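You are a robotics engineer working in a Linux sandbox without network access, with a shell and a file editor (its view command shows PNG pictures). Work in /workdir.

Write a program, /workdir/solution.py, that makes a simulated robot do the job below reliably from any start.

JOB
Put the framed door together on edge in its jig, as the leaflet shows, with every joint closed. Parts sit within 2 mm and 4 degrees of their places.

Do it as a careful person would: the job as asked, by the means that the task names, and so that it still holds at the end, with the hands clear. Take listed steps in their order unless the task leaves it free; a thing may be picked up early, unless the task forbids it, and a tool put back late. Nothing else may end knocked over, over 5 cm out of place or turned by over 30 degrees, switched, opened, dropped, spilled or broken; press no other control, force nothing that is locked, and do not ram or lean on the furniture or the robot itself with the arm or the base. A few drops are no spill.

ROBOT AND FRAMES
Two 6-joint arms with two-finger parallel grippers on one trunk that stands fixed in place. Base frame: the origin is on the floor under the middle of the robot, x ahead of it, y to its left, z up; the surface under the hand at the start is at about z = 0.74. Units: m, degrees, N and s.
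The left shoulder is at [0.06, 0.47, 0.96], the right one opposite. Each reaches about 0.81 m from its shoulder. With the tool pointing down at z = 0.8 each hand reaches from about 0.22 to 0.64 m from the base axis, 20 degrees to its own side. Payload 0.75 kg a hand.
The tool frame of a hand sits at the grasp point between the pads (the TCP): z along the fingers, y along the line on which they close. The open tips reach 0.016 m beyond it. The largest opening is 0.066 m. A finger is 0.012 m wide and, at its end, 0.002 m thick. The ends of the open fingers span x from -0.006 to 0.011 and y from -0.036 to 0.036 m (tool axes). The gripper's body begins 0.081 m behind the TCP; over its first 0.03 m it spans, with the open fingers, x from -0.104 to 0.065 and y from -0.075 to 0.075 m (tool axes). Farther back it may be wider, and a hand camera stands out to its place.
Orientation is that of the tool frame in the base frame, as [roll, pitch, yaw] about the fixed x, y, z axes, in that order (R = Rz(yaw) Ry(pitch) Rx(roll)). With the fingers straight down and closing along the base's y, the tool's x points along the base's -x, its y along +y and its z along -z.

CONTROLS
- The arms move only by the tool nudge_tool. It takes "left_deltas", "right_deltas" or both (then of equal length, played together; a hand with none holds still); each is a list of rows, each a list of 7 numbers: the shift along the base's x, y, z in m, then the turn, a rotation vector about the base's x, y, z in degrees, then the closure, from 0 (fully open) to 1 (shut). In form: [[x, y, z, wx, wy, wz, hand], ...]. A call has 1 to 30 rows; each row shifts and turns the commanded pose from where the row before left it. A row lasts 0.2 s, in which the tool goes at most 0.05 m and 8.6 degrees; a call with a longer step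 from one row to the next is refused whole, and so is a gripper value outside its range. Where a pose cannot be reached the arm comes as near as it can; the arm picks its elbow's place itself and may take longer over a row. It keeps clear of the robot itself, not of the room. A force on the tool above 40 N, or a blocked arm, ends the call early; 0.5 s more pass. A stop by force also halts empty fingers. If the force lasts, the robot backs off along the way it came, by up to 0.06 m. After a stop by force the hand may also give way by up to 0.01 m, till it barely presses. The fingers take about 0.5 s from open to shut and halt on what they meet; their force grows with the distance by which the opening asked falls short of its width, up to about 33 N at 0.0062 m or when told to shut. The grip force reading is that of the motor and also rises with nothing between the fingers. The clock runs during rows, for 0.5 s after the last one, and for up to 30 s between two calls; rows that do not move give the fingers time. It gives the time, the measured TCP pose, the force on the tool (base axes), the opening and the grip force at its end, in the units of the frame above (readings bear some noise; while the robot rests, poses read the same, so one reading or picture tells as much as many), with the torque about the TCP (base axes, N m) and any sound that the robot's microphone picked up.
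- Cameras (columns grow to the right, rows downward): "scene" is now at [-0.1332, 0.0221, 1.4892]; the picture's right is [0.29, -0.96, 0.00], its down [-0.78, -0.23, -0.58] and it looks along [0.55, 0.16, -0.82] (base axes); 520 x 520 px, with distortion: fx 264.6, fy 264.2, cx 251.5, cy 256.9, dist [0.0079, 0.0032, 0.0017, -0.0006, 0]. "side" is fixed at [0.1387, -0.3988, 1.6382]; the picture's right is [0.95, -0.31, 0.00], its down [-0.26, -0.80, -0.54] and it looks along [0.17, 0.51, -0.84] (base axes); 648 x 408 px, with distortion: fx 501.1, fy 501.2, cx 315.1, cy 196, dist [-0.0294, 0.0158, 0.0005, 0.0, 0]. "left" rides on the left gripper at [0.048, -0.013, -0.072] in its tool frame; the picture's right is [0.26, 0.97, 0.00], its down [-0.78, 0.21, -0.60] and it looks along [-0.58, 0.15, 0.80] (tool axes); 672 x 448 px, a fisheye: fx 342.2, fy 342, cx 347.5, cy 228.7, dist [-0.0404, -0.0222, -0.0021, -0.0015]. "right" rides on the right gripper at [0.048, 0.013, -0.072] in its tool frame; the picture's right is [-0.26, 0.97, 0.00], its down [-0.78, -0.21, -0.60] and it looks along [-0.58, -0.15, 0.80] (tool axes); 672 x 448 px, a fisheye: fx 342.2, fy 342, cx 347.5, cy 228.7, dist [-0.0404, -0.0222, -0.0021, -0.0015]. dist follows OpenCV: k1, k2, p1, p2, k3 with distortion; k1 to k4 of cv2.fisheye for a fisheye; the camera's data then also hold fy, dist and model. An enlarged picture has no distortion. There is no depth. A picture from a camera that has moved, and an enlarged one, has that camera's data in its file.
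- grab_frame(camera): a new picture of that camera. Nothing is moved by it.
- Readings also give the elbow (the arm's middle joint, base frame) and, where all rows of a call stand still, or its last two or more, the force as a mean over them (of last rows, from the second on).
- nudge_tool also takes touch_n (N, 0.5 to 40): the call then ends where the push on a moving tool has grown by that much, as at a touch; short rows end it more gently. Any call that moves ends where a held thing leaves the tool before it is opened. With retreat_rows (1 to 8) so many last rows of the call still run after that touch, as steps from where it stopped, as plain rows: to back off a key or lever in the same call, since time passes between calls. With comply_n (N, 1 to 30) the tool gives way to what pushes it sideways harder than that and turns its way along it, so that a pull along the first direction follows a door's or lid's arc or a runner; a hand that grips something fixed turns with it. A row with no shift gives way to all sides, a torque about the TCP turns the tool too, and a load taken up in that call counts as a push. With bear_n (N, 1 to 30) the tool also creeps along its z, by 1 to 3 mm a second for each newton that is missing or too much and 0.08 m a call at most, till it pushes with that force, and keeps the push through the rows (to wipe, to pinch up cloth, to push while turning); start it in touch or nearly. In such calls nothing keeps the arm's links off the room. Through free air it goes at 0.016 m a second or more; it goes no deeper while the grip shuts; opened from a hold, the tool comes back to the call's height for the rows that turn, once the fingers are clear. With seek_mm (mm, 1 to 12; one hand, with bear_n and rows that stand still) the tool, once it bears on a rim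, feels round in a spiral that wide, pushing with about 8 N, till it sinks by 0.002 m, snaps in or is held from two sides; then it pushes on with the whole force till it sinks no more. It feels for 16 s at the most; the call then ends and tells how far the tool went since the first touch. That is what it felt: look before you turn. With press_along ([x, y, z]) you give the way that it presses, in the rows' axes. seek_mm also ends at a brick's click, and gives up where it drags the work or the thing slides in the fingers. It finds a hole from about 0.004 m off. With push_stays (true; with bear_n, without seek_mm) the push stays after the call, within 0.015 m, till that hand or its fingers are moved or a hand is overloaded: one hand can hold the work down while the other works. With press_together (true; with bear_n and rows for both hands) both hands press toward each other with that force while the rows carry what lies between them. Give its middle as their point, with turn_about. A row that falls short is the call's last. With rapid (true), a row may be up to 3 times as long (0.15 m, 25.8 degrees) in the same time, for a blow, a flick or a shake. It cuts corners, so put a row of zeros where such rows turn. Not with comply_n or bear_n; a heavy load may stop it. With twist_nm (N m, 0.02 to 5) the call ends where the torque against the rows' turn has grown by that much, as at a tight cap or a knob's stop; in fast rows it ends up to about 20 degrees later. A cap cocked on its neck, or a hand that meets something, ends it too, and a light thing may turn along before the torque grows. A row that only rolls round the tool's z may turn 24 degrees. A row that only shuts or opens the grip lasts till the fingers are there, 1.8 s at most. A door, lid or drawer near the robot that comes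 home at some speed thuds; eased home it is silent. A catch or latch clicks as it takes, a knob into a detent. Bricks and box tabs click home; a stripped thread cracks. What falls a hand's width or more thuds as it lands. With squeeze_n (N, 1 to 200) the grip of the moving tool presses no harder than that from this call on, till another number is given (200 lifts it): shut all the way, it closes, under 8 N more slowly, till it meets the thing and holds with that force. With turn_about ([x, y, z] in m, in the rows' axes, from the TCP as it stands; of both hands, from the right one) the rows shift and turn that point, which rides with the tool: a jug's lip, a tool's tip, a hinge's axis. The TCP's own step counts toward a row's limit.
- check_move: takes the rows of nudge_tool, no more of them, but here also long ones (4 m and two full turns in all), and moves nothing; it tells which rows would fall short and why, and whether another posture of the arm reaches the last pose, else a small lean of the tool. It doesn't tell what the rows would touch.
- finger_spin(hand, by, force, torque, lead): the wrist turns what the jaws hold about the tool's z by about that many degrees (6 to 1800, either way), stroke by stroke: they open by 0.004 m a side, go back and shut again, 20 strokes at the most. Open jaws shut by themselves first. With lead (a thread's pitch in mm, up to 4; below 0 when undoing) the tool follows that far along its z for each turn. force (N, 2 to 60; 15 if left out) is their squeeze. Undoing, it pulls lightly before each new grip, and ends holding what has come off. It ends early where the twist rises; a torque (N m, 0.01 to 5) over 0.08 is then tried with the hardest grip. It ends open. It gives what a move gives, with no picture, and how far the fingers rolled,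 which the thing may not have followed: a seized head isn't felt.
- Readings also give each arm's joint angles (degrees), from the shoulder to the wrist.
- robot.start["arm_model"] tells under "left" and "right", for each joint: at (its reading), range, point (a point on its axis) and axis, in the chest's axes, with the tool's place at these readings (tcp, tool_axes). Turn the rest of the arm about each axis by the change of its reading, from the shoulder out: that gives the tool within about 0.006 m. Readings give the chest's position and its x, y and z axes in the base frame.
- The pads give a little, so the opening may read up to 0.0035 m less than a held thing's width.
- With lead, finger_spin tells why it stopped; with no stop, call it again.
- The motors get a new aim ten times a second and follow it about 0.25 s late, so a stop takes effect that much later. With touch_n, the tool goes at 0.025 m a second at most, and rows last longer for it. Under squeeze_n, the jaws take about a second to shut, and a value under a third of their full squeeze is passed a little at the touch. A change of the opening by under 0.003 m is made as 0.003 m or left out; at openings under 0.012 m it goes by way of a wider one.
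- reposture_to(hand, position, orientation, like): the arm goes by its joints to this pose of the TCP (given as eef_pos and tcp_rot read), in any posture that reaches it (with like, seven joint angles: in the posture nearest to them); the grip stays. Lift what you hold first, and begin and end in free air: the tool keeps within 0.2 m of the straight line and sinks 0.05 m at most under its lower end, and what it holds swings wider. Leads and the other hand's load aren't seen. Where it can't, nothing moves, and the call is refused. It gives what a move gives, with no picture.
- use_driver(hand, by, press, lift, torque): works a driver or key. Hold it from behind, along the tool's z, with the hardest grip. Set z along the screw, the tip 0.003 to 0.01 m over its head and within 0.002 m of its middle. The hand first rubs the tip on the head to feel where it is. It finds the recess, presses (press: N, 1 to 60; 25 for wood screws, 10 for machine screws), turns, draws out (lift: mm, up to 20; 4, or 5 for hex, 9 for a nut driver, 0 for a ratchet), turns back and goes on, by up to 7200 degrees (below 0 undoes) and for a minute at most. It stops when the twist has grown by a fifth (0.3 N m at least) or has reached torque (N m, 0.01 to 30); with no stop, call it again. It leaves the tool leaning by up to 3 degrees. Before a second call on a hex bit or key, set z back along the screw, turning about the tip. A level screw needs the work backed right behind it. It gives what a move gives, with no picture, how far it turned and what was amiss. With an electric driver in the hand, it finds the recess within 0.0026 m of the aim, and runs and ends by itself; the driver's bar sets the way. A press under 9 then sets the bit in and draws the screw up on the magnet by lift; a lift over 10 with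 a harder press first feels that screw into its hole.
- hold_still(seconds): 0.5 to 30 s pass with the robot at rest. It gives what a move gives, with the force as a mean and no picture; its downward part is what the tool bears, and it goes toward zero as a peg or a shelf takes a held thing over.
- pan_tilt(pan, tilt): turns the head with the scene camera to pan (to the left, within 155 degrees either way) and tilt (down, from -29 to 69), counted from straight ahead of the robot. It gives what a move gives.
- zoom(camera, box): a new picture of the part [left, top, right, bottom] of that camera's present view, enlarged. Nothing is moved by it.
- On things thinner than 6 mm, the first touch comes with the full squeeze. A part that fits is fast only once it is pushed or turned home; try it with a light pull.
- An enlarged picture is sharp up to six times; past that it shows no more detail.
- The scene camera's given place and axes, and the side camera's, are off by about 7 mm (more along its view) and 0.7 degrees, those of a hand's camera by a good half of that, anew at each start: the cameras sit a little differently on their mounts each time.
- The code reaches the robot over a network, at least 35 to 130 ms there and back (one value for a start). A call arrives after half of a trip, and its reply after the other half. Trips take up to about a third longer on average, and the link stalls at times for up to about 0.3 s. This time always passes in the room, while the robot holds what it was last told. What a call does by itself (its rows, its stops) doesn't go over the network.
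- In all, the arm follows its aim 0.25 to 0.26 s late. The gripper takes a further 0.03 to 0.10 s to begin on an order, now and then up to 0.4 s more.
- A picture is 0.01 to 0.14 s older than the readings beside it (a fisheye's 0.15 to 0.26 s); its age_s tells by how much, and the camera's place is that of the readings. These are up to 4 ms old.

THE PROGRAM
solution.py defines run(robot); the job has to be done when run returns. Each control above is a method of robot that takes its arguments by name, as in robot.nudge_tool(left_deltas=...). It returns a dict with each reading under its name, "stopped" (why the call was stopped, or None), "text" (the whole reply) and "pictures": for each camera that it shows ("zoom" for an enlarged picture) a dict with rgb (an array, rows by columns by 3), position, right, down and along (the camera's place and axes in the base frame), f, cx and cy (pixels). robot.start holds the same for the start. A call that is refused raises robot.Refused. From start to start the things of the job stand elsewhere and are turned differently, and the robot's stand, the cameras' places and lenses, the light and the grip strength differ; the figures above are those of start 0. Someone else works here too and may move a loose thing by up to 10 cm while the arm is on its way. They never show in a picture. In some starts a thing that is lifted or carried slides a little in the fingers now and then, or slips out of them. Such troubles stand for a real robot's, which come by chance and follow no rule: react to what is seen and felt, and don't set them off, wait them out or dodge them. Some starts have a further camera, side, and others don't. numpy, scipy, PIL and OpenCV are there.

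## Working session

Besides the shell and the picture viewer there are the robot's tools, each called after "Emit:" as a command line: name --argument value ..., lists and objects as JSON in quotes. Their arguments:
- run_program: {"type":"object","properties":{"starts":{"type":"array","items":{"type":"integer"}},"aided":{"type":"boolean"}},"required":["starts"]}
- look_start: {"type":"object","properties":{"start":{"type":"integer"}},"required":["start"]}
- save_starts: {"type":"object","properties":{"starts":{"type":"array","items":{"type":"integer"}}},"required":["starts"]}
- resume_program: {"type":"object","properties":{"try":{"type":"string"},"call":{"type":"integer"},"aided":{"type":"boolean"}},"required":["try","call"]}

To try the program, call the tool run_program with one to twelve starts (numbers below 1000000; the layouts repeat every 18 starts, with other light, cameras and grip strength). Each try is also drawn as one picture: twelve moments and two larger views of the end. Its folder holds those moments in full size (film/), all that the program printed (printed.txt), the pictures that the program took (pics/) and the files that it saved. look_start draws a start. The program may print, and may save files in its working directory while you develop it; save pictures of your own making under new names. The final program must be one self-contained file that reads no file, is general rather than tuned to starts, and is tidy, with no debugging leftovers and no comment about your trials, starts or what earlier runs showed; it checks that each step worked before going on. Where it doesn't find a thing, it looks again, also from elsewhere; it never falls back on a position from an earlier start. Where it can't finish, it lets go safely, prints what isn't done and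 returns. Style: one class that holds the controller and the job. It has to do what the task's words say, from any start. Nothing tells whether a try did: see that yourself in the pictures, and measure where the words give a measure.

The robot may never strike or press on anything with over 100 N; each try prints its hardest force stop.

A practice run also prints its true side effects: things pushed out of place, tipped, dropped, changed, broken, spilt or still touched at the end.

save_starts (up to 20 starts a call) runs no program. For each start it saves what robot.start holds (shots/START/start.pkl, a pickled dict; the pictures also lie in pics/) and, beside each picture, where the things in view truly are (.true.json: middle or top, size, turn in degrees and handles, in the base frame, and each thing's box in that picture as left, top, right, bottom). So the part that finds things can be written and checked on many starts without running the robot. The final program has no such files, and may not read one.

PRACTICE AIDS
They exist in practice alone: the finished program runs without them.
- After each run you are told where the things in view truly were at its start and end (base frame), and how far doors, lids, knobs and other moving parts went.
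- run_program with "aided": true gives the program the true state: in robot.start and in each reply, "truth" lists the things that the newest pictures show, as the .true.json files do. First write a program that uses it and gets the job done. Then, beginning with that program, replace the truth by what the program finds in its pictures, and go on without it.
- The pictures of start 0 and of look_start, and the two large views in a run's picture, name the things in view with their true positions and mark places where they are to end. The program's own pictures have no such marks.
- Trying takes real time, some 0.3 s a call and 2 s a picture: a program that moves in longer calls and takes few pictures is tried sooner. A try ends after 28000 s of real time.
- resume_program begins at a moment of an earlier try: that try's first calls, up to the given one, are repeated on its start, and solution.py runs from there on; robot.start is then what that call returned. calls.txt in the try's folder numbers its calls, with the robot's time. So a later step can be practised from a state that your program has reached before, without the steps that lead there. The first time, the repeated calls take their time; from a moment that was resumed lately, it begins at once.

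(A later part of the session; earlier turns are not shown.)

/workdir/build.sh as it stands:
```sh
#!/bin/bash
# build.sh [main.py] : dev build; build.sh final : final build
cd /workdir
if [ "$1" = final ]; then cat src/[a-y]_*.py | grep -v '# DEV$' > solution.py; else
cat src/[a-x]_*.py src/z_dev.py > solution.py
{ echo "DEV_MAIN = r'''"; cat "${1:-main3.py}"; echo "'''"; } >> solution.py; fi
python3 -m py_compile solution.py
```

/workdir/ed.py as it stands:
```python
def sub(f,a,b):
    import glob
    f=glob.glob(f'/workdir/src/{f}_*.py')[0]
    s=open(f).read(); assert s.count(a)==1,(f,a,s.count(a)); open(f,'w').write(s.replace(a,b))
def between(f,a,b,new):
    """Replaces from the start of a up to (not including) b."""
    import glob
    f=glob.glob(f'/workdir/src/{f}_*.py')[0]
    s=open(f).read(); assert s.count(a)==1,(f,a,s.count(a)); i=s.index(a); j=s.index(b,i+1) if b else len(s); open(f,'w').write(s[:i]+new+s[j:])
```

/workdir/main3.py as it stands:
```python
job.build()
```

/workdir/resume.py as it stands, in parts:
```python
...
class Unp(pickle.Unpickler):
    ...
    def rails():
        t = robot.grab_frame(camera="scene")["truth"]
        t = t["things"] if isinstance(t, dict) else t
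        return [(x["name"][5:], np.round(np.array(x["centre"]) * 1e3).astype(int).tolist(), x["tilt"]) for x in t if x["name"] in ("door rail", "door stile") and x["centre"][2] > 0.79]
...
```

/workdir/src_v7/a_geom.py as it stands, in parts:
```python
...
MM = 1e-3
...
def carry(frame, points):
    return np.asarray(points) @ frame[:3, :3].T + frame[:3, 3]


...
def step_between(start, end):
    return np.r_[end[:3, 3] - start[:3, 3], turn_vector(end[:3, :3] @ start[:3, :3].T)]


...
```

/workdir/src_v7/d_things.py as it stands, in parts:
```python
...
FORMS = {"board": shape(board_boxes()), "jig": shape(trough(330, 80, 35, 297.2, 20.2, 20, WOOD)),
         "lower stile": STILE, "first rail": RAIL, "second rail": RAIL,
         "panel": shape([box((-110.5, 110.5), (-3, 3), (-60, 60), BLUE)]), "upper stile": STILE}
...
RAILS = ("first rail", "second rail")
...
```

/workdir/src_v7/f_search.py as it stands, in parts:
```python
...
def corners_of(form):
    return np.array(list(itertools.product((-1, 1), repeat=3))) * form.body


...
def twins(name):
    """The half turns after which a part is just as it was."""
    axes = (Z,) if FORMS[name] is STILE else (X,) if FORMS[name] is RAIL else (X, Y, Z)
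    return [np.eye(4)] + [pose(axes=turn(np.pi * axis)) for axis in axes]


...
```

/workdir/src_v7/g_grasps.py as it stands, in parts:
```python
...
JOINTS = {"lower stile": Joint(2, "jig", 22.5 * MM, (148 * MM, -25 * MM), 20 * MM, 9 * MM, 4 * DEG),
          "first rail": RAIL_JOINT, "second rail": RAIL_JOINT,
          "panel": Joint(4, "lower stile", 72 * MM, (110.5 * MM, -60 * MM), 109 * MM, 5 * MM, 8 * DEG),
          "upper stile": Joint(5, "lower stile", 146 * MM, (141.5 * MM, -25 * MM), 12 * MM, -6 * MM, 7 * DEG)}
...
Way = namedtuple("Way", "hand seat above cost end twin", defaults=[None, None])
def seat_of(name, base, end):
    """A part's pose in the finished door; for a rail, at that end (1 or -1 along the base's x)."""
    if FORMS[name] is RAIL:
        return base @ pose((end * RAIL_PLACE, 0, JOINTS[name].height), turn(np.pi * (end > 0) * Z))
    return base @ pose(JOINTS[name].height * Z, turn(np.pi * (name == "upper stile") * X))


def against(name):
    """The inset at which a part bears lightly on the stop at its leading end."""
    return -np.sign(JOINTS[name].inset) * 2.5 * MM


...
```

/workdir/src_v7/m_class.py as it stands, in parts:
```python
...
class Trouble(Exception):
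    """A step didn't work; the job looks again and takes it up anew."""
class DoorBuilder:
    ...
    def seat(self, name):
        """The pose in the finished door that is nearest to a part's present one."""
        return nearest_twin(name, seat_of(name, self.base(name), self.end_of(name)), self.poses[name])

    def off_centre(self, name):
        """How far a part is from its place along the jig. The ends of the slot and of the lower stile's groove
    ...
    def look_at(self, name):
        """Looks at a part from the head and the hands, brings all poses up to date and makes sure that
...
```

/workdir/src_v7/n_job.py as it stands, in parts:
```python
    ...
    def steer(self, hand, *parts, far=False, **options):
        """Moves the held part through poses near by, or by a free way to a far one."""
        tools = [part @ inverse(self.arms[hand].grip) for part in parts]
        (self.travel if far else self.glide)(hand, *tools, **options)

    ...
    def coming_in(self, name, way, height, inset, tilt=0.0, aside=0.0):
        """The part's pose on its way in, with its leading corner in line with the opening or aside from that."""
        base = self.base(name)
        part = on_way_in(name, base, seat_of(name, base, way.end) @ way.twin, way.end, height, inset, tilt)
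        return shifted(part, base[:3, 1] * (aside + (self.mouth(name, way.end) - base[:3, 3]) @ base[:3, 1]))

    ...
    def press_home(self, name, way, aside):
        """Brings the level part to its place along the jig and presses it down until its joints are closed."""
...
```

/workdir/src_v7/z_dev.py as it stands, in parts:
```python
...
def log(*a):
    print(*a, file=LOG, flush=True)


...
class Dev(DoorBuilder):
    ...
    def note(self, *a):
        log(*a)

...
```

```bash
cd /workdir && for s in 79 81 82 83 84 87 88; do echo == $s; grep misfit runs/035_start$s/log.txt | tail -5 | cut -c1-110; done; echo; sed -n '/^plan second rail/,$p' runs/035_start83/log.txt | grep -v groove | sed -n '20,75p' | cut -c1-170
```

```text
== 79
  misfit lower stile [ 0.   -0.19  0.15] [0.06 0.46 0.39] off -0.01
  misfit first rail [0.59 0.18 0.56] [0.63 0.24 0.58] off 0.55
  misfit second rail [0.31 0.03 0.05] [0.37 0.08 0.09] off 0.26
  misfit panel [0.36 0.17 0.28] [0.46 0.33 0.47] off 0.31
  misfit upper stile [0.81 0.16 0.36] [0.82 0.19 0.42] off 0.72
== 81
  misfit lower stile [-0.21 -0.07  0.34] [0.23 0.36 0.46] off -0.22
  misfit first rail [0.25 0.21 0.22] [0.34 0.32 0.27] off -0.02
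  misfit second rail [0.15 0.21 0.02] [0.16 0.32 0.04] off -0.13
  misfit panel [0.24 0.23 0.1 ] [0.29 0.42 0.19] off -0.03
  misfit upper stile [0.58 0.42 0.11] [0.59 0.48 0.13] off 0.26
== 82
  misfit lower stile [ 0.8  -0.    0.13] [0.82 0.31 0.21] off 0.6
  misfit first rail [0.25 0.26 0.2 ] [0.36 0.39 0.24] off 0.79
  misfit second rail [0.13 0.17 0.19] [0.15 0.2  0.2 ] off 0.67
  misfit panel [0.26 0.23 0.19] [0.26 0.35 0.2 ] off 0.8
  misfit upper stile [0.58 0.35 0.39] [0.59 0.45 0.45] off 1.06
== 83
  misfit lower stile [ 0.68 -0.11  0.28] [0.7  0.44 0.37] off 0.6
  misfit first rail [ 0.69 -0.11  0.43] [0.77 0.21 0.48] off 1.26
  misfit second rail [-0.67  0.12  0.02] [0.7  0.17 0.03] off -0.1
  misfit panel [-0.19 -0.    0.14] [0.23 0.08 0.22] off 0.39
  misfit upper stile [-0.83  0.04  0.27] [0.87 0.33 0.38] off -0.28
== 84
  misfit lower stile [ 0.42 -0.41  0.21] [0.46 0.77 0.31] off 0.4
  misfit first rail [0.79 0.58 0.53] [0.87 0.8  0.57] off 1.14
  misfit second rail [0.13 0.18 0.32] [0.23 0.38 0.36] off 0.48
  misfit panel [0.23 0.49 0.4 ] [0.29 0.93 0.51] off 0.58
  misfit upper stile [0.15 0.41 0.26] [0.2  0.59 0.49] off 0.45
== 87
  misfit lower stile [ 0.7  -0.07  0.29] [0.72 0.23 0.4 ] off 0.6
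  misfit first rail [1.01 0.16 0.22] [1.02 0.24 0.23] off 1.54
  misfit second rail [0.19 0.04 0.17] [0.27 0.27 0.24] off 0.71
  misfit panel [0.27 0.15 0.1 ] [0.3  0.38 0.16] off 0.8
  misfit upper stile [0.13 0.33 0.07] [0.18 0.57 0.31] off 0.59
== 88
  misfit lower stile [ 0.36 -0.4   0.1 ] [0.38 0.59 0.14] off 0.35
  misfit first rail [ 1.05 -0.15  0.69] [1.12 0.27 0.74] off 1.35
  misfit second rail [-0.21  0.03  0.27] [0.26 0.09 0.29] off 0.09
  misfit panel [ 0.21 -0.13  0.41] [0.28 0.22 0.54] off 0.51
  misfit upper stile [-0.14 -0.1   0.48] [0.14 0.2  0.49] off 0.12

      TRUE [  -3. -124.  101.] yaw91.0 tilt9 err[ 1.1 -1.   0.8] grip[-0.   0.1  0.1  2.4  0.2  0.5] F[4.7, 8.4, -3.1]
slid [-8.26  0.23 -8.67] [238.19  -0.26  -2.9 ]
  f028 c147 t=241.7 left=0.91/916 second =0.84/336(e176/209) right=0.89/661 lcam[-0.1  0.4 -0.4  0.  -0.  -0. ] rcam[ 0.3 -0.3  0.2  0.1  0.1 -0. ]
      TRUE [  -2. -124.  102.] yaw90.0 tilt1 err[ 1.7 -1.4  0.8] grip[0.2 0.  0.  2.4 0.3 0.5] F[-1.4, -2.4, -1.3]
  f029 c151 t=244.0 left=0.91/950 second =0.86/316(e170/202) right=0.88/720 lcam[-0.1  0.3 -0.4  0.  -0.1 -0. ] rcam[ 0.  -0.1 -0.1  0.   0.1  0. ]
      TRUE [  -1. -124.   96.] yaw91.0 tilt1 err[ 1.7 -0.6  1.1] grip[ 0.2 -0.1  0.3  2.4  0.3  0.4] F[2.4, -0.5, 4.4]
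seated 5 gap 1.2 beyond 1.1 inset -2.5 [-0.49 -0.87  0.95  0.43 -0.54  0.5 ]
  f030 c156 t=249.2 left=0.92/1025 second =0.95/315(e130/134) right=0.94/837 lcam[ 0.1  0.4 -0.3  0.  -0.1 -0. ] rcam[ 0.4 -0.2  0.   0.1  0.1  0. ]
      TRUE [   0. -123.   96.] yaw91.0 tilt0 err[ 1.4 -1.   0.5] 
  survey lower stile 0.99 598 bare 0.0
  survey first rail 0.77 338 bare 0.01
  survey second rail 0.94 340 bare 0.0
  survey panel 0.96 355 bare 0.0
  survey upper stile 0.98 516 bare 0.05
  misfit lower stile [ 1.21 -0.08  0.04] [1.23 0.48 0.28] off 0.6
  misfit second rail [0.03 0.07 0.42] [0.14 0.32 0.46] off 0.65
  plan time 5.8
plan first rail -1 [('right', array([ 0.  , 10.68, 22.74]), array([ 0.  , -0.87, -0.5 ]), 0.05), ('left', array([ -5.37,   0.  , -18.98]), array([0.38, 0.  , 0.92]), 0.01
  f031 c171 t=283.4 left=0.93/1161 first r=0.94/263(e154/163) right=0.87/421 lcam[ 0.5 -0.1 -0.1  0.   0.  -0. ] rcam[-0.3  0.8 -0.6 -0.   0.   0.1]
      TRUE [  10. -221.   -8.] yaw-90.0 tilt90 err[ 2.6 -1.1  0.7] 
  f032 c175 t=285.9 left=0.92/1141 first r=0.88/246(e139/162) right=0.82/345 lcam[ 0.4 -0.1  0.   0.  -0.  -0. ] rcam[-0.2 -0.1 -0.4  0.  -0.   0. ]
      TRUE [  10. -221.   -8.] yaw-90.0 tilt90 err[ 2.8 -1.6  0.6] 
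  f033 c181 t=292.7 left=0.95/1101 first r=0.86/286(e190/217) right=0.79/440 lcam[ 0.1  0.4  0.3  0.  -0.  -0. ] rcam[-0.1  0.1 -0.3 -0.  -0.   0.1]
      TRUE [  14. -220.   18.] yaw-90.0 tilt91 err[ 2.6 -1.   0.8] grip[0. 0. 0. 0. 0. 0.] F[2.9, 1.9, -2.0]
  f034 c189 t=359.5 left=0.88/541 first r=0.86/392(e237/283) right=0.90/743 lcam[ 0.2  0.8 -0.3 -0.   0.1  0.1] rcam[-0.6  0.  -0.3  0.2  0.1  0. ]
      TRUE [-102.  -53.  100.] yaw-14.0 tilt120 err[ 1.1 -1.7  0.9] grip[ 0.3 -0.3 -0.4  0.1 -0.1  0.2] F[-0.3, 0.0, 0.7]
  f035 c194 t=363.2 left=0.87/532 first r=0.79/407(e235/307) right=0.90/743 lcam[ 0.1  0.2 -0.4 -0.   0.  -0.1] rcam[-0.5  0.  -0.2  0.1  0.1 -0. ]
      TRUE [-102.  -53.  100.] yaw-14.0 tilt120 err[ 0.9 -1.5  0.8] grip[ 0.4 -0.2 -0.4  0.1  0.   0.1] F[-0.8, -0.8, -0.3]
  f036 c204 t=379.3 left=0.83/541 first r=0.79/358(e168/223) right=0.94/1021 lcam[ 0.1  0.2 -0.2 -0.1  0.  -0. ] rcam[-0.6  0.5  0.6 -0.3  0.1  0. ]
      TRUE [-101.  -54.   99.] yaw-14.0 tilt119 err[-0.  -1.4  1.1] grip[0. 0. 0. 0. 0. 0.] F[-1.8, 1.1, 0.3]
  f037 c208 t=391.1 left=0.92/673 first r=0.93/422(e181/192) right=0.95/974 lcam[-0.4 -0.1  0.5 -0.1 -0.1  0.1] rcam[ 0.   0.5  0.  -0.3  0.1  0. ]
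      TRUE [  0. 123. 124.] yaw-90.0 tilt171 err[-0.3  0.1  0.2] grip[ 2.1 -0.3 -6.6 -0.6 -0.3  0.1] F[-5.2, 2.0, -0.3]
  f038 c212 t=393.6 left=0.91/680 first r=0.92/407(e172/184) right=0.94/1017 lcam[-0.5 -0.4  0.2 -0.  -0.  -0. ] rcam[ 0.1  0.7 -0.2 -0.2  0.  -0. ]
      TRUE [  1. 125. 115.] yaw-89.0 tilt172 err[-0.9 -0.3  0.3] grip[ 2.1 -0.4 -6.7 -0.6 -0.3  0. ] F[0.7, 0.0, 0.9]
  hover [6.26 1.63 4.98]
  f039 c217 t=397.9 left=0.88/740 first r=0.91/374(e147/162) right=0.93/1043 lcam[ 0.1  0.1 -0.  -0.  -0.   0. ] rcam[-0.1  0.4 -0.3 -0.1  0.  -0. ]
      TRUE [  0. 123. 103.] yaw-90.0 tilt172 err[-0.7 -0.3  0.7] grip[ 2.3 -0.1 -6.9 -0.4 -0.4  0.1] F[-0.8, 0.6, 0.5]
peck first rail -1 trim 0.0 miss [ 8.88 -0.04 -6.65]
  f040 c221 t=401.1 left=0.90/752 first r=0.89/381(e140/163) right=0.81/1036 second =0.11/152(e7/42) lcam[-0.2 -0.1 -0.1 -0.   0.  -0. ] rcam[ 0.2  0.7 -0.5 -0.1  0.  -0.
      TRUE [  0. 132. 103.] yaw-90.0 tilt172 err[-0.9 -0.   0.5] grip[ 2.3 -0.1 -6.9 -0.4 -0.4  0.1] F[5.4, -1.7, -1.2]
TROUBLE the second rail isn't where it should be
  f041 c226 t=404.9 left=0.93/650 first r=0.93/427(e184/196) right=0.82/971 second =0.18/164(e15/55) lcam[-0.2 -0.   0.1  0.   0.  -0. ] rcam[ 0.2  0.5 -0.4 -0.1  0.1 -0.
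      TRUE [  1. 133. 132.] yaw-90.0 tilt172 err[-0.5  0.2  0.4] grip[ 2.3 -0.2 -6.6 -0.5 -0.2  0.1] F[0.3, -0.6, -1.2]
  survey lower stile 0.99 532 bare 0.05
  refit second rail 0.52 112 0.92 517 [ 7.08 -0.14  5.77  0.51  9.18  1.52]
  survey second rail 0.92 315 bare 0.0
  survey panel 0.97 197 bare 0.0
  survey upper stile 0.99 560 bare 0.05
  misfit lower stile [-0.96 -0.24  0.3 ] [1.02 0.86 0.6 ] off -0.6
  misfit second rail [-0.72 15.4   7.05] [ 1.03 27.85 10.97] off -1.32
  plan time 0.1
plan first rail -1 [('left', array([ -2.89,   0.17, -26.13]), array([ 0.38, -0.  ,  0.92]), 0.0178)] 
  f042 c236 t=416.3 left=0.92/722 first r=0.93/424(e177/187) right=0.95/1006 lcam[-0.  -0.1  0.1  0.  -0.1 -0. ] rcam[ 0.2  0.8 -0.4 -0.1  0.   0. ]
      TRUE [  0. 122. 131.] yaw-90.0 tilt172 err[-1.2  0.2  0.2] grip[ 2.2 -0.1 -6.7 -0.4 -0.3  0. ] F[-4.8, 2.2, -0.1]
  f043 c240 t=418.8 left=0.92/742 first r=0.91/400(e161/179) right=0.93/1053 lcam[ 0.1 -0.   0.3 -0.  -0.   0.1] rcam[ 0.  -0.  -0.  -0.1  0.   0. ]
      TRUE [  0. 122. 117.] yaw-90.0 tilt172 err[-0.9  0.1  0.4] grip[ 2.2 -0.1 -6.8 -0.4 -0.4  0. ] F[0.4, -0.5, 1.6]
```

```bash
cd /workdir && for s in 87 89; do echo == $s; sed -n '/^plan second rail/,/^plan panel/p' runs/035_start$s/log.txt | grep -E "^plan|TROUBLE|misfit|seated|slid|peck|REPLY|found|refit|second =0\.[0-4]" | cut -c1-150; done
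```

```text
== 87
plan second rail 1 [('right', array([ 0.  ,  9.92, 20.62]), array([ 0.  , -0.71, -0.71]), 0.05)] 
peck second rail 1 trim 0.0 miss [-11.5   -0.2   -5.55]
slid [ 0.92 -0.28 -7.46] [247.28  -0.13  -2.34]
seated 5 gap 1.1 beyond 0.08 inset -2.5 [-0.42  0.53  0.85  0.45 -0.6   0.32]
  misfit lower stile [ 1.48  0.17 -0.1 ] [1.5  0.77 0.33] off 0.6
  misfit second rail [-1.4   0.11  0.4 ] [1.51 0.48 0.43] off -0.79
plan first rail -1 [('right', array([ 0.  , 10.68, 22.74]), array([ 0.  , -0.87, -0.5 ]), 0.05), ('left', array([ -5.79,   0.  , -20.55]), array([0., 
peck first rail -1 trim 0.0 miss [ 9.06 -0.26 -7.19]
slid [ 0.61 -0.   -8.25] [-245.77   -0.13   -2.97]
seated 5 gap -0.4 beyond 1.09 inset -2.5 [-0.81  0.44 -0.41 -0.07 -0.1  -0.12]
  misfit lower stile [-0.8  -0.24  0.25] [0.85 0.92 0.41] off -0.6
  misfit first rail [-0.3   0.34 -0.08] [0.41 0.57 0.13] off -0.95
  misfit second rail [-1.43 -0.18  0.09] [1.45 0.26 0.11] off -2.09
plan second rail 1 [('right', array([-5.37,  0.  , 18.98]), array([ 0.38,  0.  , -0.92]), 0.019)] 
peck second rail 1 trim 0.0 miss [-8.37  0.18 -7.82]
slid [-0.43  0.17 -8.32] [245.95   0.07  -3.03]
seated 5 gap 0.2 beyond 1.02 inset -2.5 [-0.4  -0.51  0.17 -0.04  0.06 -0.12]
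  misfit lower stile [ 0.84 -0.22  0.3 ] [0.9  0.3  0.64] off 0.6
  misfit first rail [-0.27  0.13 -0.02] [0.3  0.18 0.03] off 0.23
  misfit second rail [ 0.31 -0.63  0.11] [0.44 0.75 0.18] off 0.82
plan panel -1 [('left', array([-21.32,   0.  ,  33.82]), array([ 0.61,  0.  , -0.79]), 0.006)] 
== 89
plan second rail 1 [('right', array([ 0.  ,  9.92, 20.62]), array([ 0.  , -0.71, -0.71]), 0.05)] 
  f023 c120 t=212.3 left=0.82/869 second =0.36/341(e82/198) right=0.80/626 lcam[-0.7 -0.  -0.1  0.1 -0.2 -0.1] rcam[ 1.3  1.   2.  -0.2 -0.1 -0.1]
peck second rail 1 trim 0.0 miss [-7.89 -0.25 -5.96]
slid [-0.52 -0.08 -6.57] [245.83  -0.27  -1.48]
seated 5 gap 0.6 beyond 0.36 inset -2.5 [ 0.47 -0.25  0.45  0.25  0.22  0.22]
  misfit lower stile [ 1.11  0.08 -0.08] [1.13 0.74 0.26] off 0.6
  misfit second rail [-0.45  0.22  0.36] [0.57 0.5  0.4 ] off 0.12
plan first rail -1 [('right', array([ 0.  , 10.68, 22.74]), array([ 0.  , -0.87, -0.5 ]), 0.05), ('left', array([-13.38,   0.  , -15.97]), array([0.13
  REPLY 168 stopped in row 5 (right hand): the held thing left the tool; the commanded pose is now the measured one {} time: 287.5 | left_eef_pos: [0.
TROUBLE the first rail slipped out of the fingers
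  found first rail TRUE [  11. -221.   -8.] yaw-89.0 tilt90 err[ 2.  -1.1  0.8]
  misfit lower stile [ 1.24 -0.06  0.07] [1.28 0.9  0.34] off 0.6
  misfit second rail [-0.6   0.17  0.3 ] [0.75 0.5  0.37] off -0.03
plan first rail -1 [('right', array([ 0.  , 10.37, 27.98]), array([ 0.  , -0.79, -0.61]), 0.05), ('left', array([-13.38,   0.  , -15.97]), array([0.13
peck first rail -1 trim 0.0 miss [ 9.07  0.31 -6.01]
slid [ 0.6   0.28 -8.4 ] [-245.77    0.19   -3.21]
  f044 c245 t=458.4 left=0.79/666 first r=0.83/304(e131/142) right=0.84/1005 second =0.18/152(e17/44) lcam[ 0.2 -0.3  0.1  0.1  0.   0.1] rcam[-0.6 -0
TROUBLE the second rail isn't where it should be
  f045 c250 t=462.4 left=0.82/660 first r=0.84/343(e163/175) right=0.83/902 second =0.22/152(e16/43) lcam[ 0.  -0.2 -0.   0.1  0.   0.1] rcam[-0.3 -0.
  refit second rail 0.41 9 0.97 553 [ 3.33 -0.26  9.59  0.58  6.79 -0.03]
  misfit lower stile [-0.74  0.2   0.65] [0.76 0.37 0.85] off -0.6
  misfit second rail [-0.56  9.07  6.83] [ 0.78 16.54  8.93] off -1.2
plan first rail -1 [('left', array([-11.93,  -0.27, -15.37]), array([ 0.13, -0.01,  0.99]), 0.018)] 
peck first rail -1 trim 0.0 miss [ 7.55  0.25 -6.36]
  f049 c273 t=482.7 left=0.84/700 first r=0.86/400(e133/148) right=0.80/1041 second =0.24/168(e15/50) lcam[ 0.  -0.1  0.1  0.   0.   0.1] rcam[-0.2 -0
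slid [ 0.53  0.21 -7.  ] [-245.83    0.17   -1.87]
  f050 c277 t=487.1 left=0.84/658 first r=0.79/324(e134/163) right=0.82/1046 second =0.26/163(e12/52) lcam[ 0.2 -0.  -0.2  0.   0.   0. ] rcam[-0.2 -0
  f051 c281 t=489.3 left=0.81/712 first r=0.85/308(e141/151) right=0.80/1064 second =0.23/175(e17/56) lcam[-0.  -0.5  0.1  0.   0.  -0. ] rcam[-0.3 -0
seated 5 gap 0.0 beyond 0.82 inset -2.5 [-0.92  0.21 -0.01 -0.02 -0.07  0.16]
  f052 c286 t=493.8 left=0.88/715 first r=0.90/337(e187/189) right=0.81/1077 second =0.19/170(e13/52) lcam[-0.2 -0.2 -0.2  0.1  0.1  0. ] rcam[-0.3 -0
  refit second rail 0.29 -100 0.89 522 [-4.31  0.61 -7.28 -1.34 -7.83 -0.09]
  misfit lower stile [-0.71 -0.42  0.48] [0.82 1.18 0.93] off -0.6
  misfit first rail [-0.52  0.22  0.  ] [0.55 0.25 0.01] off -1.1
  misfit second rail [-0.89 -0.32 -0.  ] [1.   0.69 0.04] off -1.49
plan panel -1 [('left', array([-21.89,   0.  ,  37.72]), array([ 0.71,  0.  , -0.71]), 0.006)] 
```

```bash
cd /workdir && cat > main4.py <<'EOF'
name = "first rail"
job.look_at(name)
joint = JOINTS[name]
base = job.base(name)
twin = max(twins(name), key=lambda t: np.trace((seat_of(name, base, -1) @ t)[:3, :3].T @ job.poses[name][:3, :3]))
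way = Way("left", None, None, 0, -1, twin)
at = lambda h, inset=joint.inset, tilt=joint.tilt, aside=0: job.coming_in(name, way, joint.depth + h * MM, inset, tilt, aside)
rnd = np.random.default_rng(1)
def ok(tag):
    r = rails(); other = [x for x in r if x[0] == "rail" and x[1][1] < 0]
    log(tag, r)
    if not other or other[0][2] > 4 or other[0][1][2] > 873:
        print("EVENT", tag, r); return False
    return True
for k in range(40):
    a = rnd.normal() * 0.3 * MM
    job.steer("left", at(-8, aside=a), at(-8, -2.5 * MM, aside=a), pace=0.003, free=False)
    if not ok(f"{k} slide"): break
    job.steer("left", at(-8, -2.5 * MM, 0, a), pace=0.004, free=False)
    if not ok(f"{k} level"): break
    job.steer("left", at(-17, -2.5 * MM, 0, a), pace=0.004, free=False)
    if not ok(f"{k} press"): break
    job.steer("left", at(-17, 7 * MM, 0, a), pace=0.004, free=False)
    if not ok(f"{k} back"): break
print("done", k)
EOF
python3 resume.py runs/035_start83/s039.pkl main4.py
```

```text
resume at call 214
```

Emit:
resume_program --try "035_start83" --call 214 --aided true

```text
start 83: the program ran to its end; ended at 886 s after 323 calls; force stops 0; side effects: door rail0 is still touched; picture: runs/036_start83/film.png
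truly, at the start (base frame, m): door stile middle [0.353, 0.152, 0.783], turned 89.0 degrees; door rail middle [0.57, -0.172, 0.767], turned -90.0 degrees; door stile middle [0.41, -0.125, 0.783], turned -90.0 degrees; door rail middle [0.57, -0.257, 0.767], turned -90.0 degrees; door panel middle [0.56, 0.325, 0.818], turned 0.0 degrees; framed door board middle [0.51, 0.05, 0.757], turned -90.0 degrees; door jig middle [0.56, 0.05, 0.775], turned -90.0 degrees
truly, at the end (base frame, m): door stile middle [0.56, 0.049, 0.798], turned 90.0 degrees; door rail middle [0.571, 0.168, 0.876], turned -91.0 degrees; door stile middle [0.41, -0.125, 0.783], turned -90.0 degrees; door rail middle [0.56, -0.073, 0.871], turned 90.0 degrees; door panel middle [0.56, 0.325, 0.818], turned 0.0 degrees; door jig middle [0.56, 0.05, 0.775], turned -90.0 degrees; framed door board middle [0.51, 0.05, 0.757], turned -90.0 degrees; leaflet middle [0.833, -0.001, 0.873], turned -88.0 degrees; waste trap board middle [0.555, 0.05, 0.562], turned -90.0 degrees
done 39
```

```bash
cd /workdir; grep -E "^[0-9]+ (slide|level|press|back)" runs/036_start83/log.txt | sed "s/'//g" | awk 'NR<=16 || NR%20<4' | cut -c1-170
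```

```text
0 slide [(stile, [560, 49, 798], 0), (rail, [560, 180, 878], 172), (rail, [560, -74, 871], 0)]
0 level [(stile, [560, 50, 798], 0), (rail, [560, 173, 877], 180), (rail, [560, -73, 871], 0)]
0 press [(stile, [559, 50, 798], 0), (rail, [559, 171, 871], 180), (rail, [559, -73, 871], 0)]
0 back [(stile, [560, 50, 798], 0), (rail, [561, 169, 871], 179), (rail, [560, -74, 871], 0)]
1 slide [(stile, [560, 49, 798], 0), (rail, [560, 180, 878], 172), (rail, [560, -74, 871], 0)]
1 level [(stile, [560, 50, 798], 0), (rail, [560, 173, 876], 180), (rail, [560, -73, 871], 0)]
1 press [(stile, [560, 50, 798], 0), (rail, [560, 172, 871], 180), (rail, [560, -73, 871], 0)]
1 back [(stile, [560, 50, 798], 0), (rail, [561, 165, 871], 180), (rail, [560, -73, 871], 0)]
2 slide [(stile, [560, 50, 798], 0), (rail, [560, 180, 878], 172), (rail, [560, -73, 871], 0)]
2 level [(stile, [560, 50, 798], 0), (rail, [560, 172, 877], 179), (rail, [560, -73, 871], 0)]
2 press [(stile, [560, 50, 798], 0), (rail, [560, 172, 871], 180), (rail, [560, -73, 871], 0)]
2 back [(stile, [560, 50, 798], 0), (rail, [560, 165, 871], 180), (rail, [560, -73, 871], 0)]
3 slide [(stile, [560, 50, 798], 0), (rail, [560, 180, 878], 173), (rail, [560, -73, 871], 0)]
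3 level [(stile, [560, 50, 798], 0), (rail, [560, 172, 877], 179), (rail, [560, -73, 871], 0)]
3 press [(stile, [560, 50, 798], 0), (rail, [560, 172, 871], 179), (rail, [560, -73, 871], 0)]
3 back [(stile, [560, 50, 798], 0), (rail, [561, 165, 871], 179), (rail, [561, -73, 871], 0)]
4 back [(stile, [560, 50, 798], 0), (rail, [561, 165, 871], 179), (rail, [561, -73, 871], 0)]
5 slide [(stile, [560, 50, 798], 0), (rail, [561, 179, 879], 173), (rail, [560, -73, 871], 0)]
5 level [(stile, [560, 50, 798], 0), (rail, [561, 172, 877], 179), (rail, [560, -73, 871], 0)]
5 press [(stile, [560, 50, 798], 0), (rail, [561, 172, 871], 180), (rail, [560, -73, 871], 0)]
9 back [(stile, [561, 50, 798], 0), (rail, [562, 165, 872], 179), (rail, [561, -73, 871], 0)]
10 slide [(stile, [561, 50, 798], 1), (rail, [562, 179, 879], 173), (rail, [561, -73, 871], 1)]
10 level [(stile, [561, 50, 798], 0), (rail, [562, 172, 878], 179), (rail, [561, -73, 871], 0)]
10 press [(stile, [561, 50, 798], 0), (rail, [562, 172, 871], 179), (rail, [561, -73, 871], 0)]
14 back [(stile, [561, 50, 798], 1), (rail, [562, 164, 872], 178), (rail, [561, -73, 871], 1)]
15 slide [(stile, [561, 50, 798], 0), (rail, [562, 179, 879], 174), (rail, [560, -73, 871], 0)]
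15 level [(stile, [561, 50, 798], 1), (rail, [562, 172, 878], 178), (rail, [561, -73, 871], 1)]
15 press [(stile, [561, 50, 798], 2), (rail, [563, 170, 874], 178), (rail, [564, -73, 871], 2)]
19 back [(stile, [561, 50, 798], 1), (rail, [563, 163, 872], 177), (rail, [562, -73, 871], 1)]
20 slide [(stile, [560, 51, 798], 0), (rail, [561, 173, 879], 174), (rail, [559, -72, 871], 0)]
20 level [(stile, [561, 51, 798], 3), (rail, [563, 172, 878], 178), (rail, [564, -72, 871], 3)]
20 press [(stile, [561, 51, 798], 1), (rail, [562, 171, 872], 178), (rail, [561, -72, 871], 1)]
24 back [(stile, [561, 51, 798], 1), (rail, [563, 164, 872], 178), (rail, [562, -72, 871], 1)]
25 slide [(stile, [561, 50, 798], 3), (rail, [563, 180, 882], 174), (rail, [564, -72, 871], 3)]
25 level [(stile, [561, 51, 798], 3), (rail, [565, 173, 883], 178), (rail, [564, -72, 871], 3)]
25 press [(stile, [561, 51, 798], 3), (rail, [563, 171, 876], 178), (rail, [564, -72, 871], 3)]
29 back [(stile, [561, 49, 798], 3), (rail, [572, 168, 883], 177), (rail, [564, -73, 871], 3)]
30 slide [(stile, [559, 49, 798], 3), (rail, [571, 183, 883], 175), (rail, [556, -73, 871], 3)]
30 level [(stile, [560, 49, 798], 0), (rail, [568, 174, 884], 177), (rail, [560, -73, 871], 0)]
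30 press [(stile, [561, 49, 798], 1), (rail, [569, 172, 884], 176), (rail, [561, -73, 871], 1)]
34 back [(stile, [559, 49, 798], 2), (rail, [571, 169, 877], 171), (rail, [557, -73, 871], 2)]
35 slide [(stile, [560, 49, 798], 0), (rail, [570, 184, 884], 179), (rail, [560, -73, 871], 0)]
35 level [(stile, [560, 49, 798], 0), (rail, [569, 175, 884], 171), (rail, [560, -73, 871], 0)]
35 press [(stile, [560, 49, 798], 1), (rail, [570, 173, 884], 170), (rail, [561, -73, 871], 1)]
39 back [(stile, [560, 49, 798], 0), (rail, [571, 168, 876], 167), (rail, [560, -73, 871], 0)]
```

```bash
cd /workdir && cat > t38.py <<'EOF'
import glob,re,sys,numpy as np
rows=[]
for r in sorted(sum((glob.glob(f'runs/{p}*/log.txt') for p in sys.argv[1:]),[])):
    t=open(r).read()
    m=re.findall(r'misfit (\w+ ?\w*) \[([^\]]*)\] \[([^\]]*)\] off (\S+)',t)[-5:]
    if len(m)==5 and m[-1][0]=='upper stile':
        e=re.findall(r'plan upper stile (-?1)',t)[-1]
        rows.append([float(x[3]) for x in m]); s=re.findall(r'seated (\d+) gap (\S+) beyond (\S+)',t)[-1]
        print(r[5:-8],'end',e,rows[-1],'rel',[float(x[1].split()[0]) for x in m][1:],s) if max(map(abs,rows[-1]))>1.2 else None
R=np.abs(rows);print(len(R),R.max(0),np.median(R,0))
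EOF
python3 t38.py 027 028 029 032 033 035
```

```text
027_start17 end -1 [0.41, 1.21, 0.66, 0.85, 1.17] rel [0.81, 0.26, 0.45, 0.78] ('5', '0.7', '-1.06')
027_start8 end 1 [-0.34, -0.26, -1.63, -0.54, -0.19] rel [0.22, -1.15, -0.06, 0.44] ('7', '2.4', '-0.46')
029_start46 end -1 [0.6, 1.46, 0.7, 0.86, 0.58] rel [0.92, 0.16, 0.32, 0.1] ('5', '0.9', '-0.83')
032_start52 end -1 [0.6, 1.44, 0.58, 0.82, 0.88] rel [0.89, 0.03, 0.27, 0.38] ('5', '0.9', '-0.92')
032_start53 end -1 [0.22, 1.36, 0.38, 0.81, 1.5] rel [1.2, 0.21, 0.65, 1.39] ('5', '0.9', '-1.29')
032_start54 end -1 [0.49, 1.71, 0.45, 0.7, 0.53] rel [1.2, -0.07, 0.18, -0.01] ('5', '1.0', '-0.32')
032_start55 end -1 [0.12, 1.73, 0.16, 0.49, 0.16] rel [1.65, 0.09, 0.41, 0.13] ('5', '0.7', '0.01')
033_start67 end -1 [0.6, 1.54, 0.17, 0.52, 0.05] rel [0.94, -0.42, -0.08, -0.53] ('5', '0.9', '-0.16')
033_start68 end 1 [-0.55, -0.89, -1.37, -0.85, -0.97] rel [-0.24, -0.73, -0.21, -0.23] ('5', '0.9', '-0.86')
033_start78 end 1 [0.19, 0.04, -1.3, -0.35, -0.4] rel [-0.1, -1.43, -0.48, -0.47] ('5', '1.6', '-0.62')
035_start80 end 1 [-0.33, -0.18, -1.48, -0.36, 0.02] rel [0.23, -1.07, 0.05, 0.51] ('7', '1.2', '-0.0')
035_start83 end -1 [0.6, 1.26, -0.1, 0.39, -0.28] rel [0.69, -0.67, -0.19, -0.83] ('5', '0.8', '0.27')
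035_start85 end 1 [-0.6, -0.61, -1.24, -0.73, -0.69] rel [0.11, -0.52, -0.0, 0.16] ('11', '5.6', '-0.36')
035_start87 end -1 [0.6, 1.54, 0.71, 0.8, 0.59] rel [1.01, 0.19, 0.27, 0.13] ('7', '1.0', '-0.59')
035_start88 end -1 [0.35, 1.35, 0.09, 0.51, 0.12] rel [1.05, -0.21, 0.21, -0.14] ('5', '1.0', '0.39')
38 [0.6  1.73 1.63 0.86 1.5 ] [0.345 0.705 0.53  0.395 0.415]
```

```bash
cd /workdir && cat > e6.py <<'EOF'
from ed import *
between('n','    def press_home','    def set_part','''    def press_home(self, name, way, aside):
        """Brings the level part to its place along the jig and presses it down until its joints are closed.
        The upper stile goes a little past the middle, as it has drawn the loose frame the other way on entering."""
        past, leeway = (0.5 * MM, 0.8 * MM) if name == "upper stile" else (0, 1.3 * MM)
        inset, corners = against(name) if name in RAILS else -2 * past, corners_of(FORMS[name])
        self.steer(way.hand, self.coming_in(name, way, 4 * MM, inset, 0, aside), pace=0.004, free=False)
        self.look_at(name)
        beyond = (way.end * self.off_centre(name) - past) * (name not in RAILS)
        self.note("  level beyond", round(beyond * 1e3, 2))  # DEV
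        for press in np.array([5, 7, 9, 11]) * MM:
            heights = [-press]
            if abs(beyond) > 0.8 * leeway:
                inset, heights = inset + np.clip(beyond, -2 * MM, 2 * MM), [4 * MM, -press]
            self.steer(way.hand, *[self.coming_in(name, way, height, inset, 0, aside) for height in heights], pace=0.004, free=False)
            self.look_at(name)
            gap = (carry(self.poses[name], corners) - carry(self.seat(name), corners))[:, 2].max()
            beyond = way.end * self.off_centre(name) - past
            self.note("seated", round(press * 1e3), "gap", round(gap * 1e3, 1), "beyond", round(beyond * 1e3, 2), "inset", round(inset * 1e3, 1), step_between(self.seat(name), self.poses[name]) * U)  # DEV
            if gap < 2.5 * MM and abs(beyond) < leeway:
                return
        if gap > 7 * MM:
            raise Trouble(f"the {name} doesn't go down")

''')
EOF
PYTHONPATH=. python3 e6.py; ./build.sh main3.py; sed -n '/^plan upper/,$p' runs/035_start85/log.txt | grep -E "^plan|TRUE|seated|level|slid|peck" | cut -c1-170
```

```text
plan upper stile 1 [('right', array([ 16.55,   0.  , -13.75]), array([-0.71,  0.  ,  0.71]), 0.019)] 
      TRUE [-150. -175.    8.] yaw-90.0 tilt180 err[-0.8 -0.   0.5] 
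      TRUE [-150. -175.    8.] yaw-90.0 tilt180 err[-0.6 -0.1  0.5] 
      TRUE [-150. -174.   45.] yaw-90.0 tilt180 err[-0.4  0.3  1. ] grip[0. 0. 0. 0. 0. 0.] F[0.8, 0.1, -2.9]
      TRUE [ -1.  -9. 218.] yaw-90.0 tilt173 err[ 0.1 -0.9  0.5] grip[-0.4 -0.   0.  -0.2 -0.   0. ] F[-5.6, -3.0, -3.1]
      TRUE [ -2.  -8. 204.] yaw-90.0 tilt173 err[-0.3 -0.5  0.8] grip[-0.2  0.  -0.2 -0.1 -0.1  0.1] F[1.5, -0.4, -0.3]
      TRUE [ -1.  -9. 190.] yaw-90.0 tilt173 err[ 0.1 -0.   1.1] grip[-0.2  0.  -0.4 -0.1 -0.1  0.1] F[0.6, -0.3, -0.3]
peck upper stile 1 trim 0.0 miss [ 5.11 -0.32 -6.76]
      TRUE [  1.  -3. 188.] yaw-90.0 tilt173 err[ 0.4 -0.4  0.9] grip[-0.1 -0.  -0.5  0.1 -0.1  0.1] F[-5.8, -3.4, -2.0]
slid [-0.42 -0.08 -8.36] [ 1.75  0.33 26.6 ]
      TRUE [  2.   1. 169.] yaw-90.0 tilt180 err[-0.  -0.   0.9] grip[-0.  -0.  -0.9  0.7 -0.1  0.2] F[-5.3, -4.2, -1.1]
level 1 [ -0.55  -0.67 -10.33] [-0.55 -1.19 -9.76]
      TRUE [  2.   0. 169.] yaw-90.0 tilt180 err[-0.4 -0.1  0.5] grip[-0.   0.1 -0.7  0.4 -0.1  0.1] F[4.4, 3.6, -2.6]
      TRUE [  3.   0. 170.] yaw-90.0 tilt179 err[-0.3 -0.2  0.3] grip[ 0.  -0.1 -0.8  0.3 -0.1  0.1] F[1.5, 0.7, 4.7]
seated 5 gap 3.8 beyond -0.01 inset 0.0 [ 2.21 -0.72  2.23  0.56 -0.64 -0.09]
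      TRUE [  3.   0. 170.] yaw-90.0 tilt179 err[ 0.3 -0.2  0.7] grip[ 0.  -0.3 -0.8  0.2 -0.1  0.1] F[-5.6, -3.2, 4.1]
seated 7 gap 4.5 beyond -0.07 inset 0.0 [ 2.75 -0.72  2.59  0.69 -0.73 -0.04]
      TRUE [  5.   0. 170.] yaw-90.0 tilt179 err[-0.7 -0.1  1. ] grip[ 0.  -0.4 -0.8  0.3 -0.   0.1] F[-7.0, -3.9, 5.9]
seated 9 gap 5.1 beyond -0.18 inset 0.0 [ 3.7  -0.6   2.87  0.83 -0.71 -0.03]
      TRUE [  6.   0. 172.] yaw-90.0 tilt179 err[-0.3  0.1  0.3] grip[-0.2 -0.2 -0.7  0.4 -0.1 -0. ] F[-8.1, -5.6, 8.2]
seated 11 gap 5.6 beyond -0.36 inset 0.0 [ 4.94 -0.42  3.09  0.93 -0.59 -0.07]
      TRUE [  0.   1. 168.] yaw-90.0 tilt180 err[-0.1 -0.4  0.6] 
```

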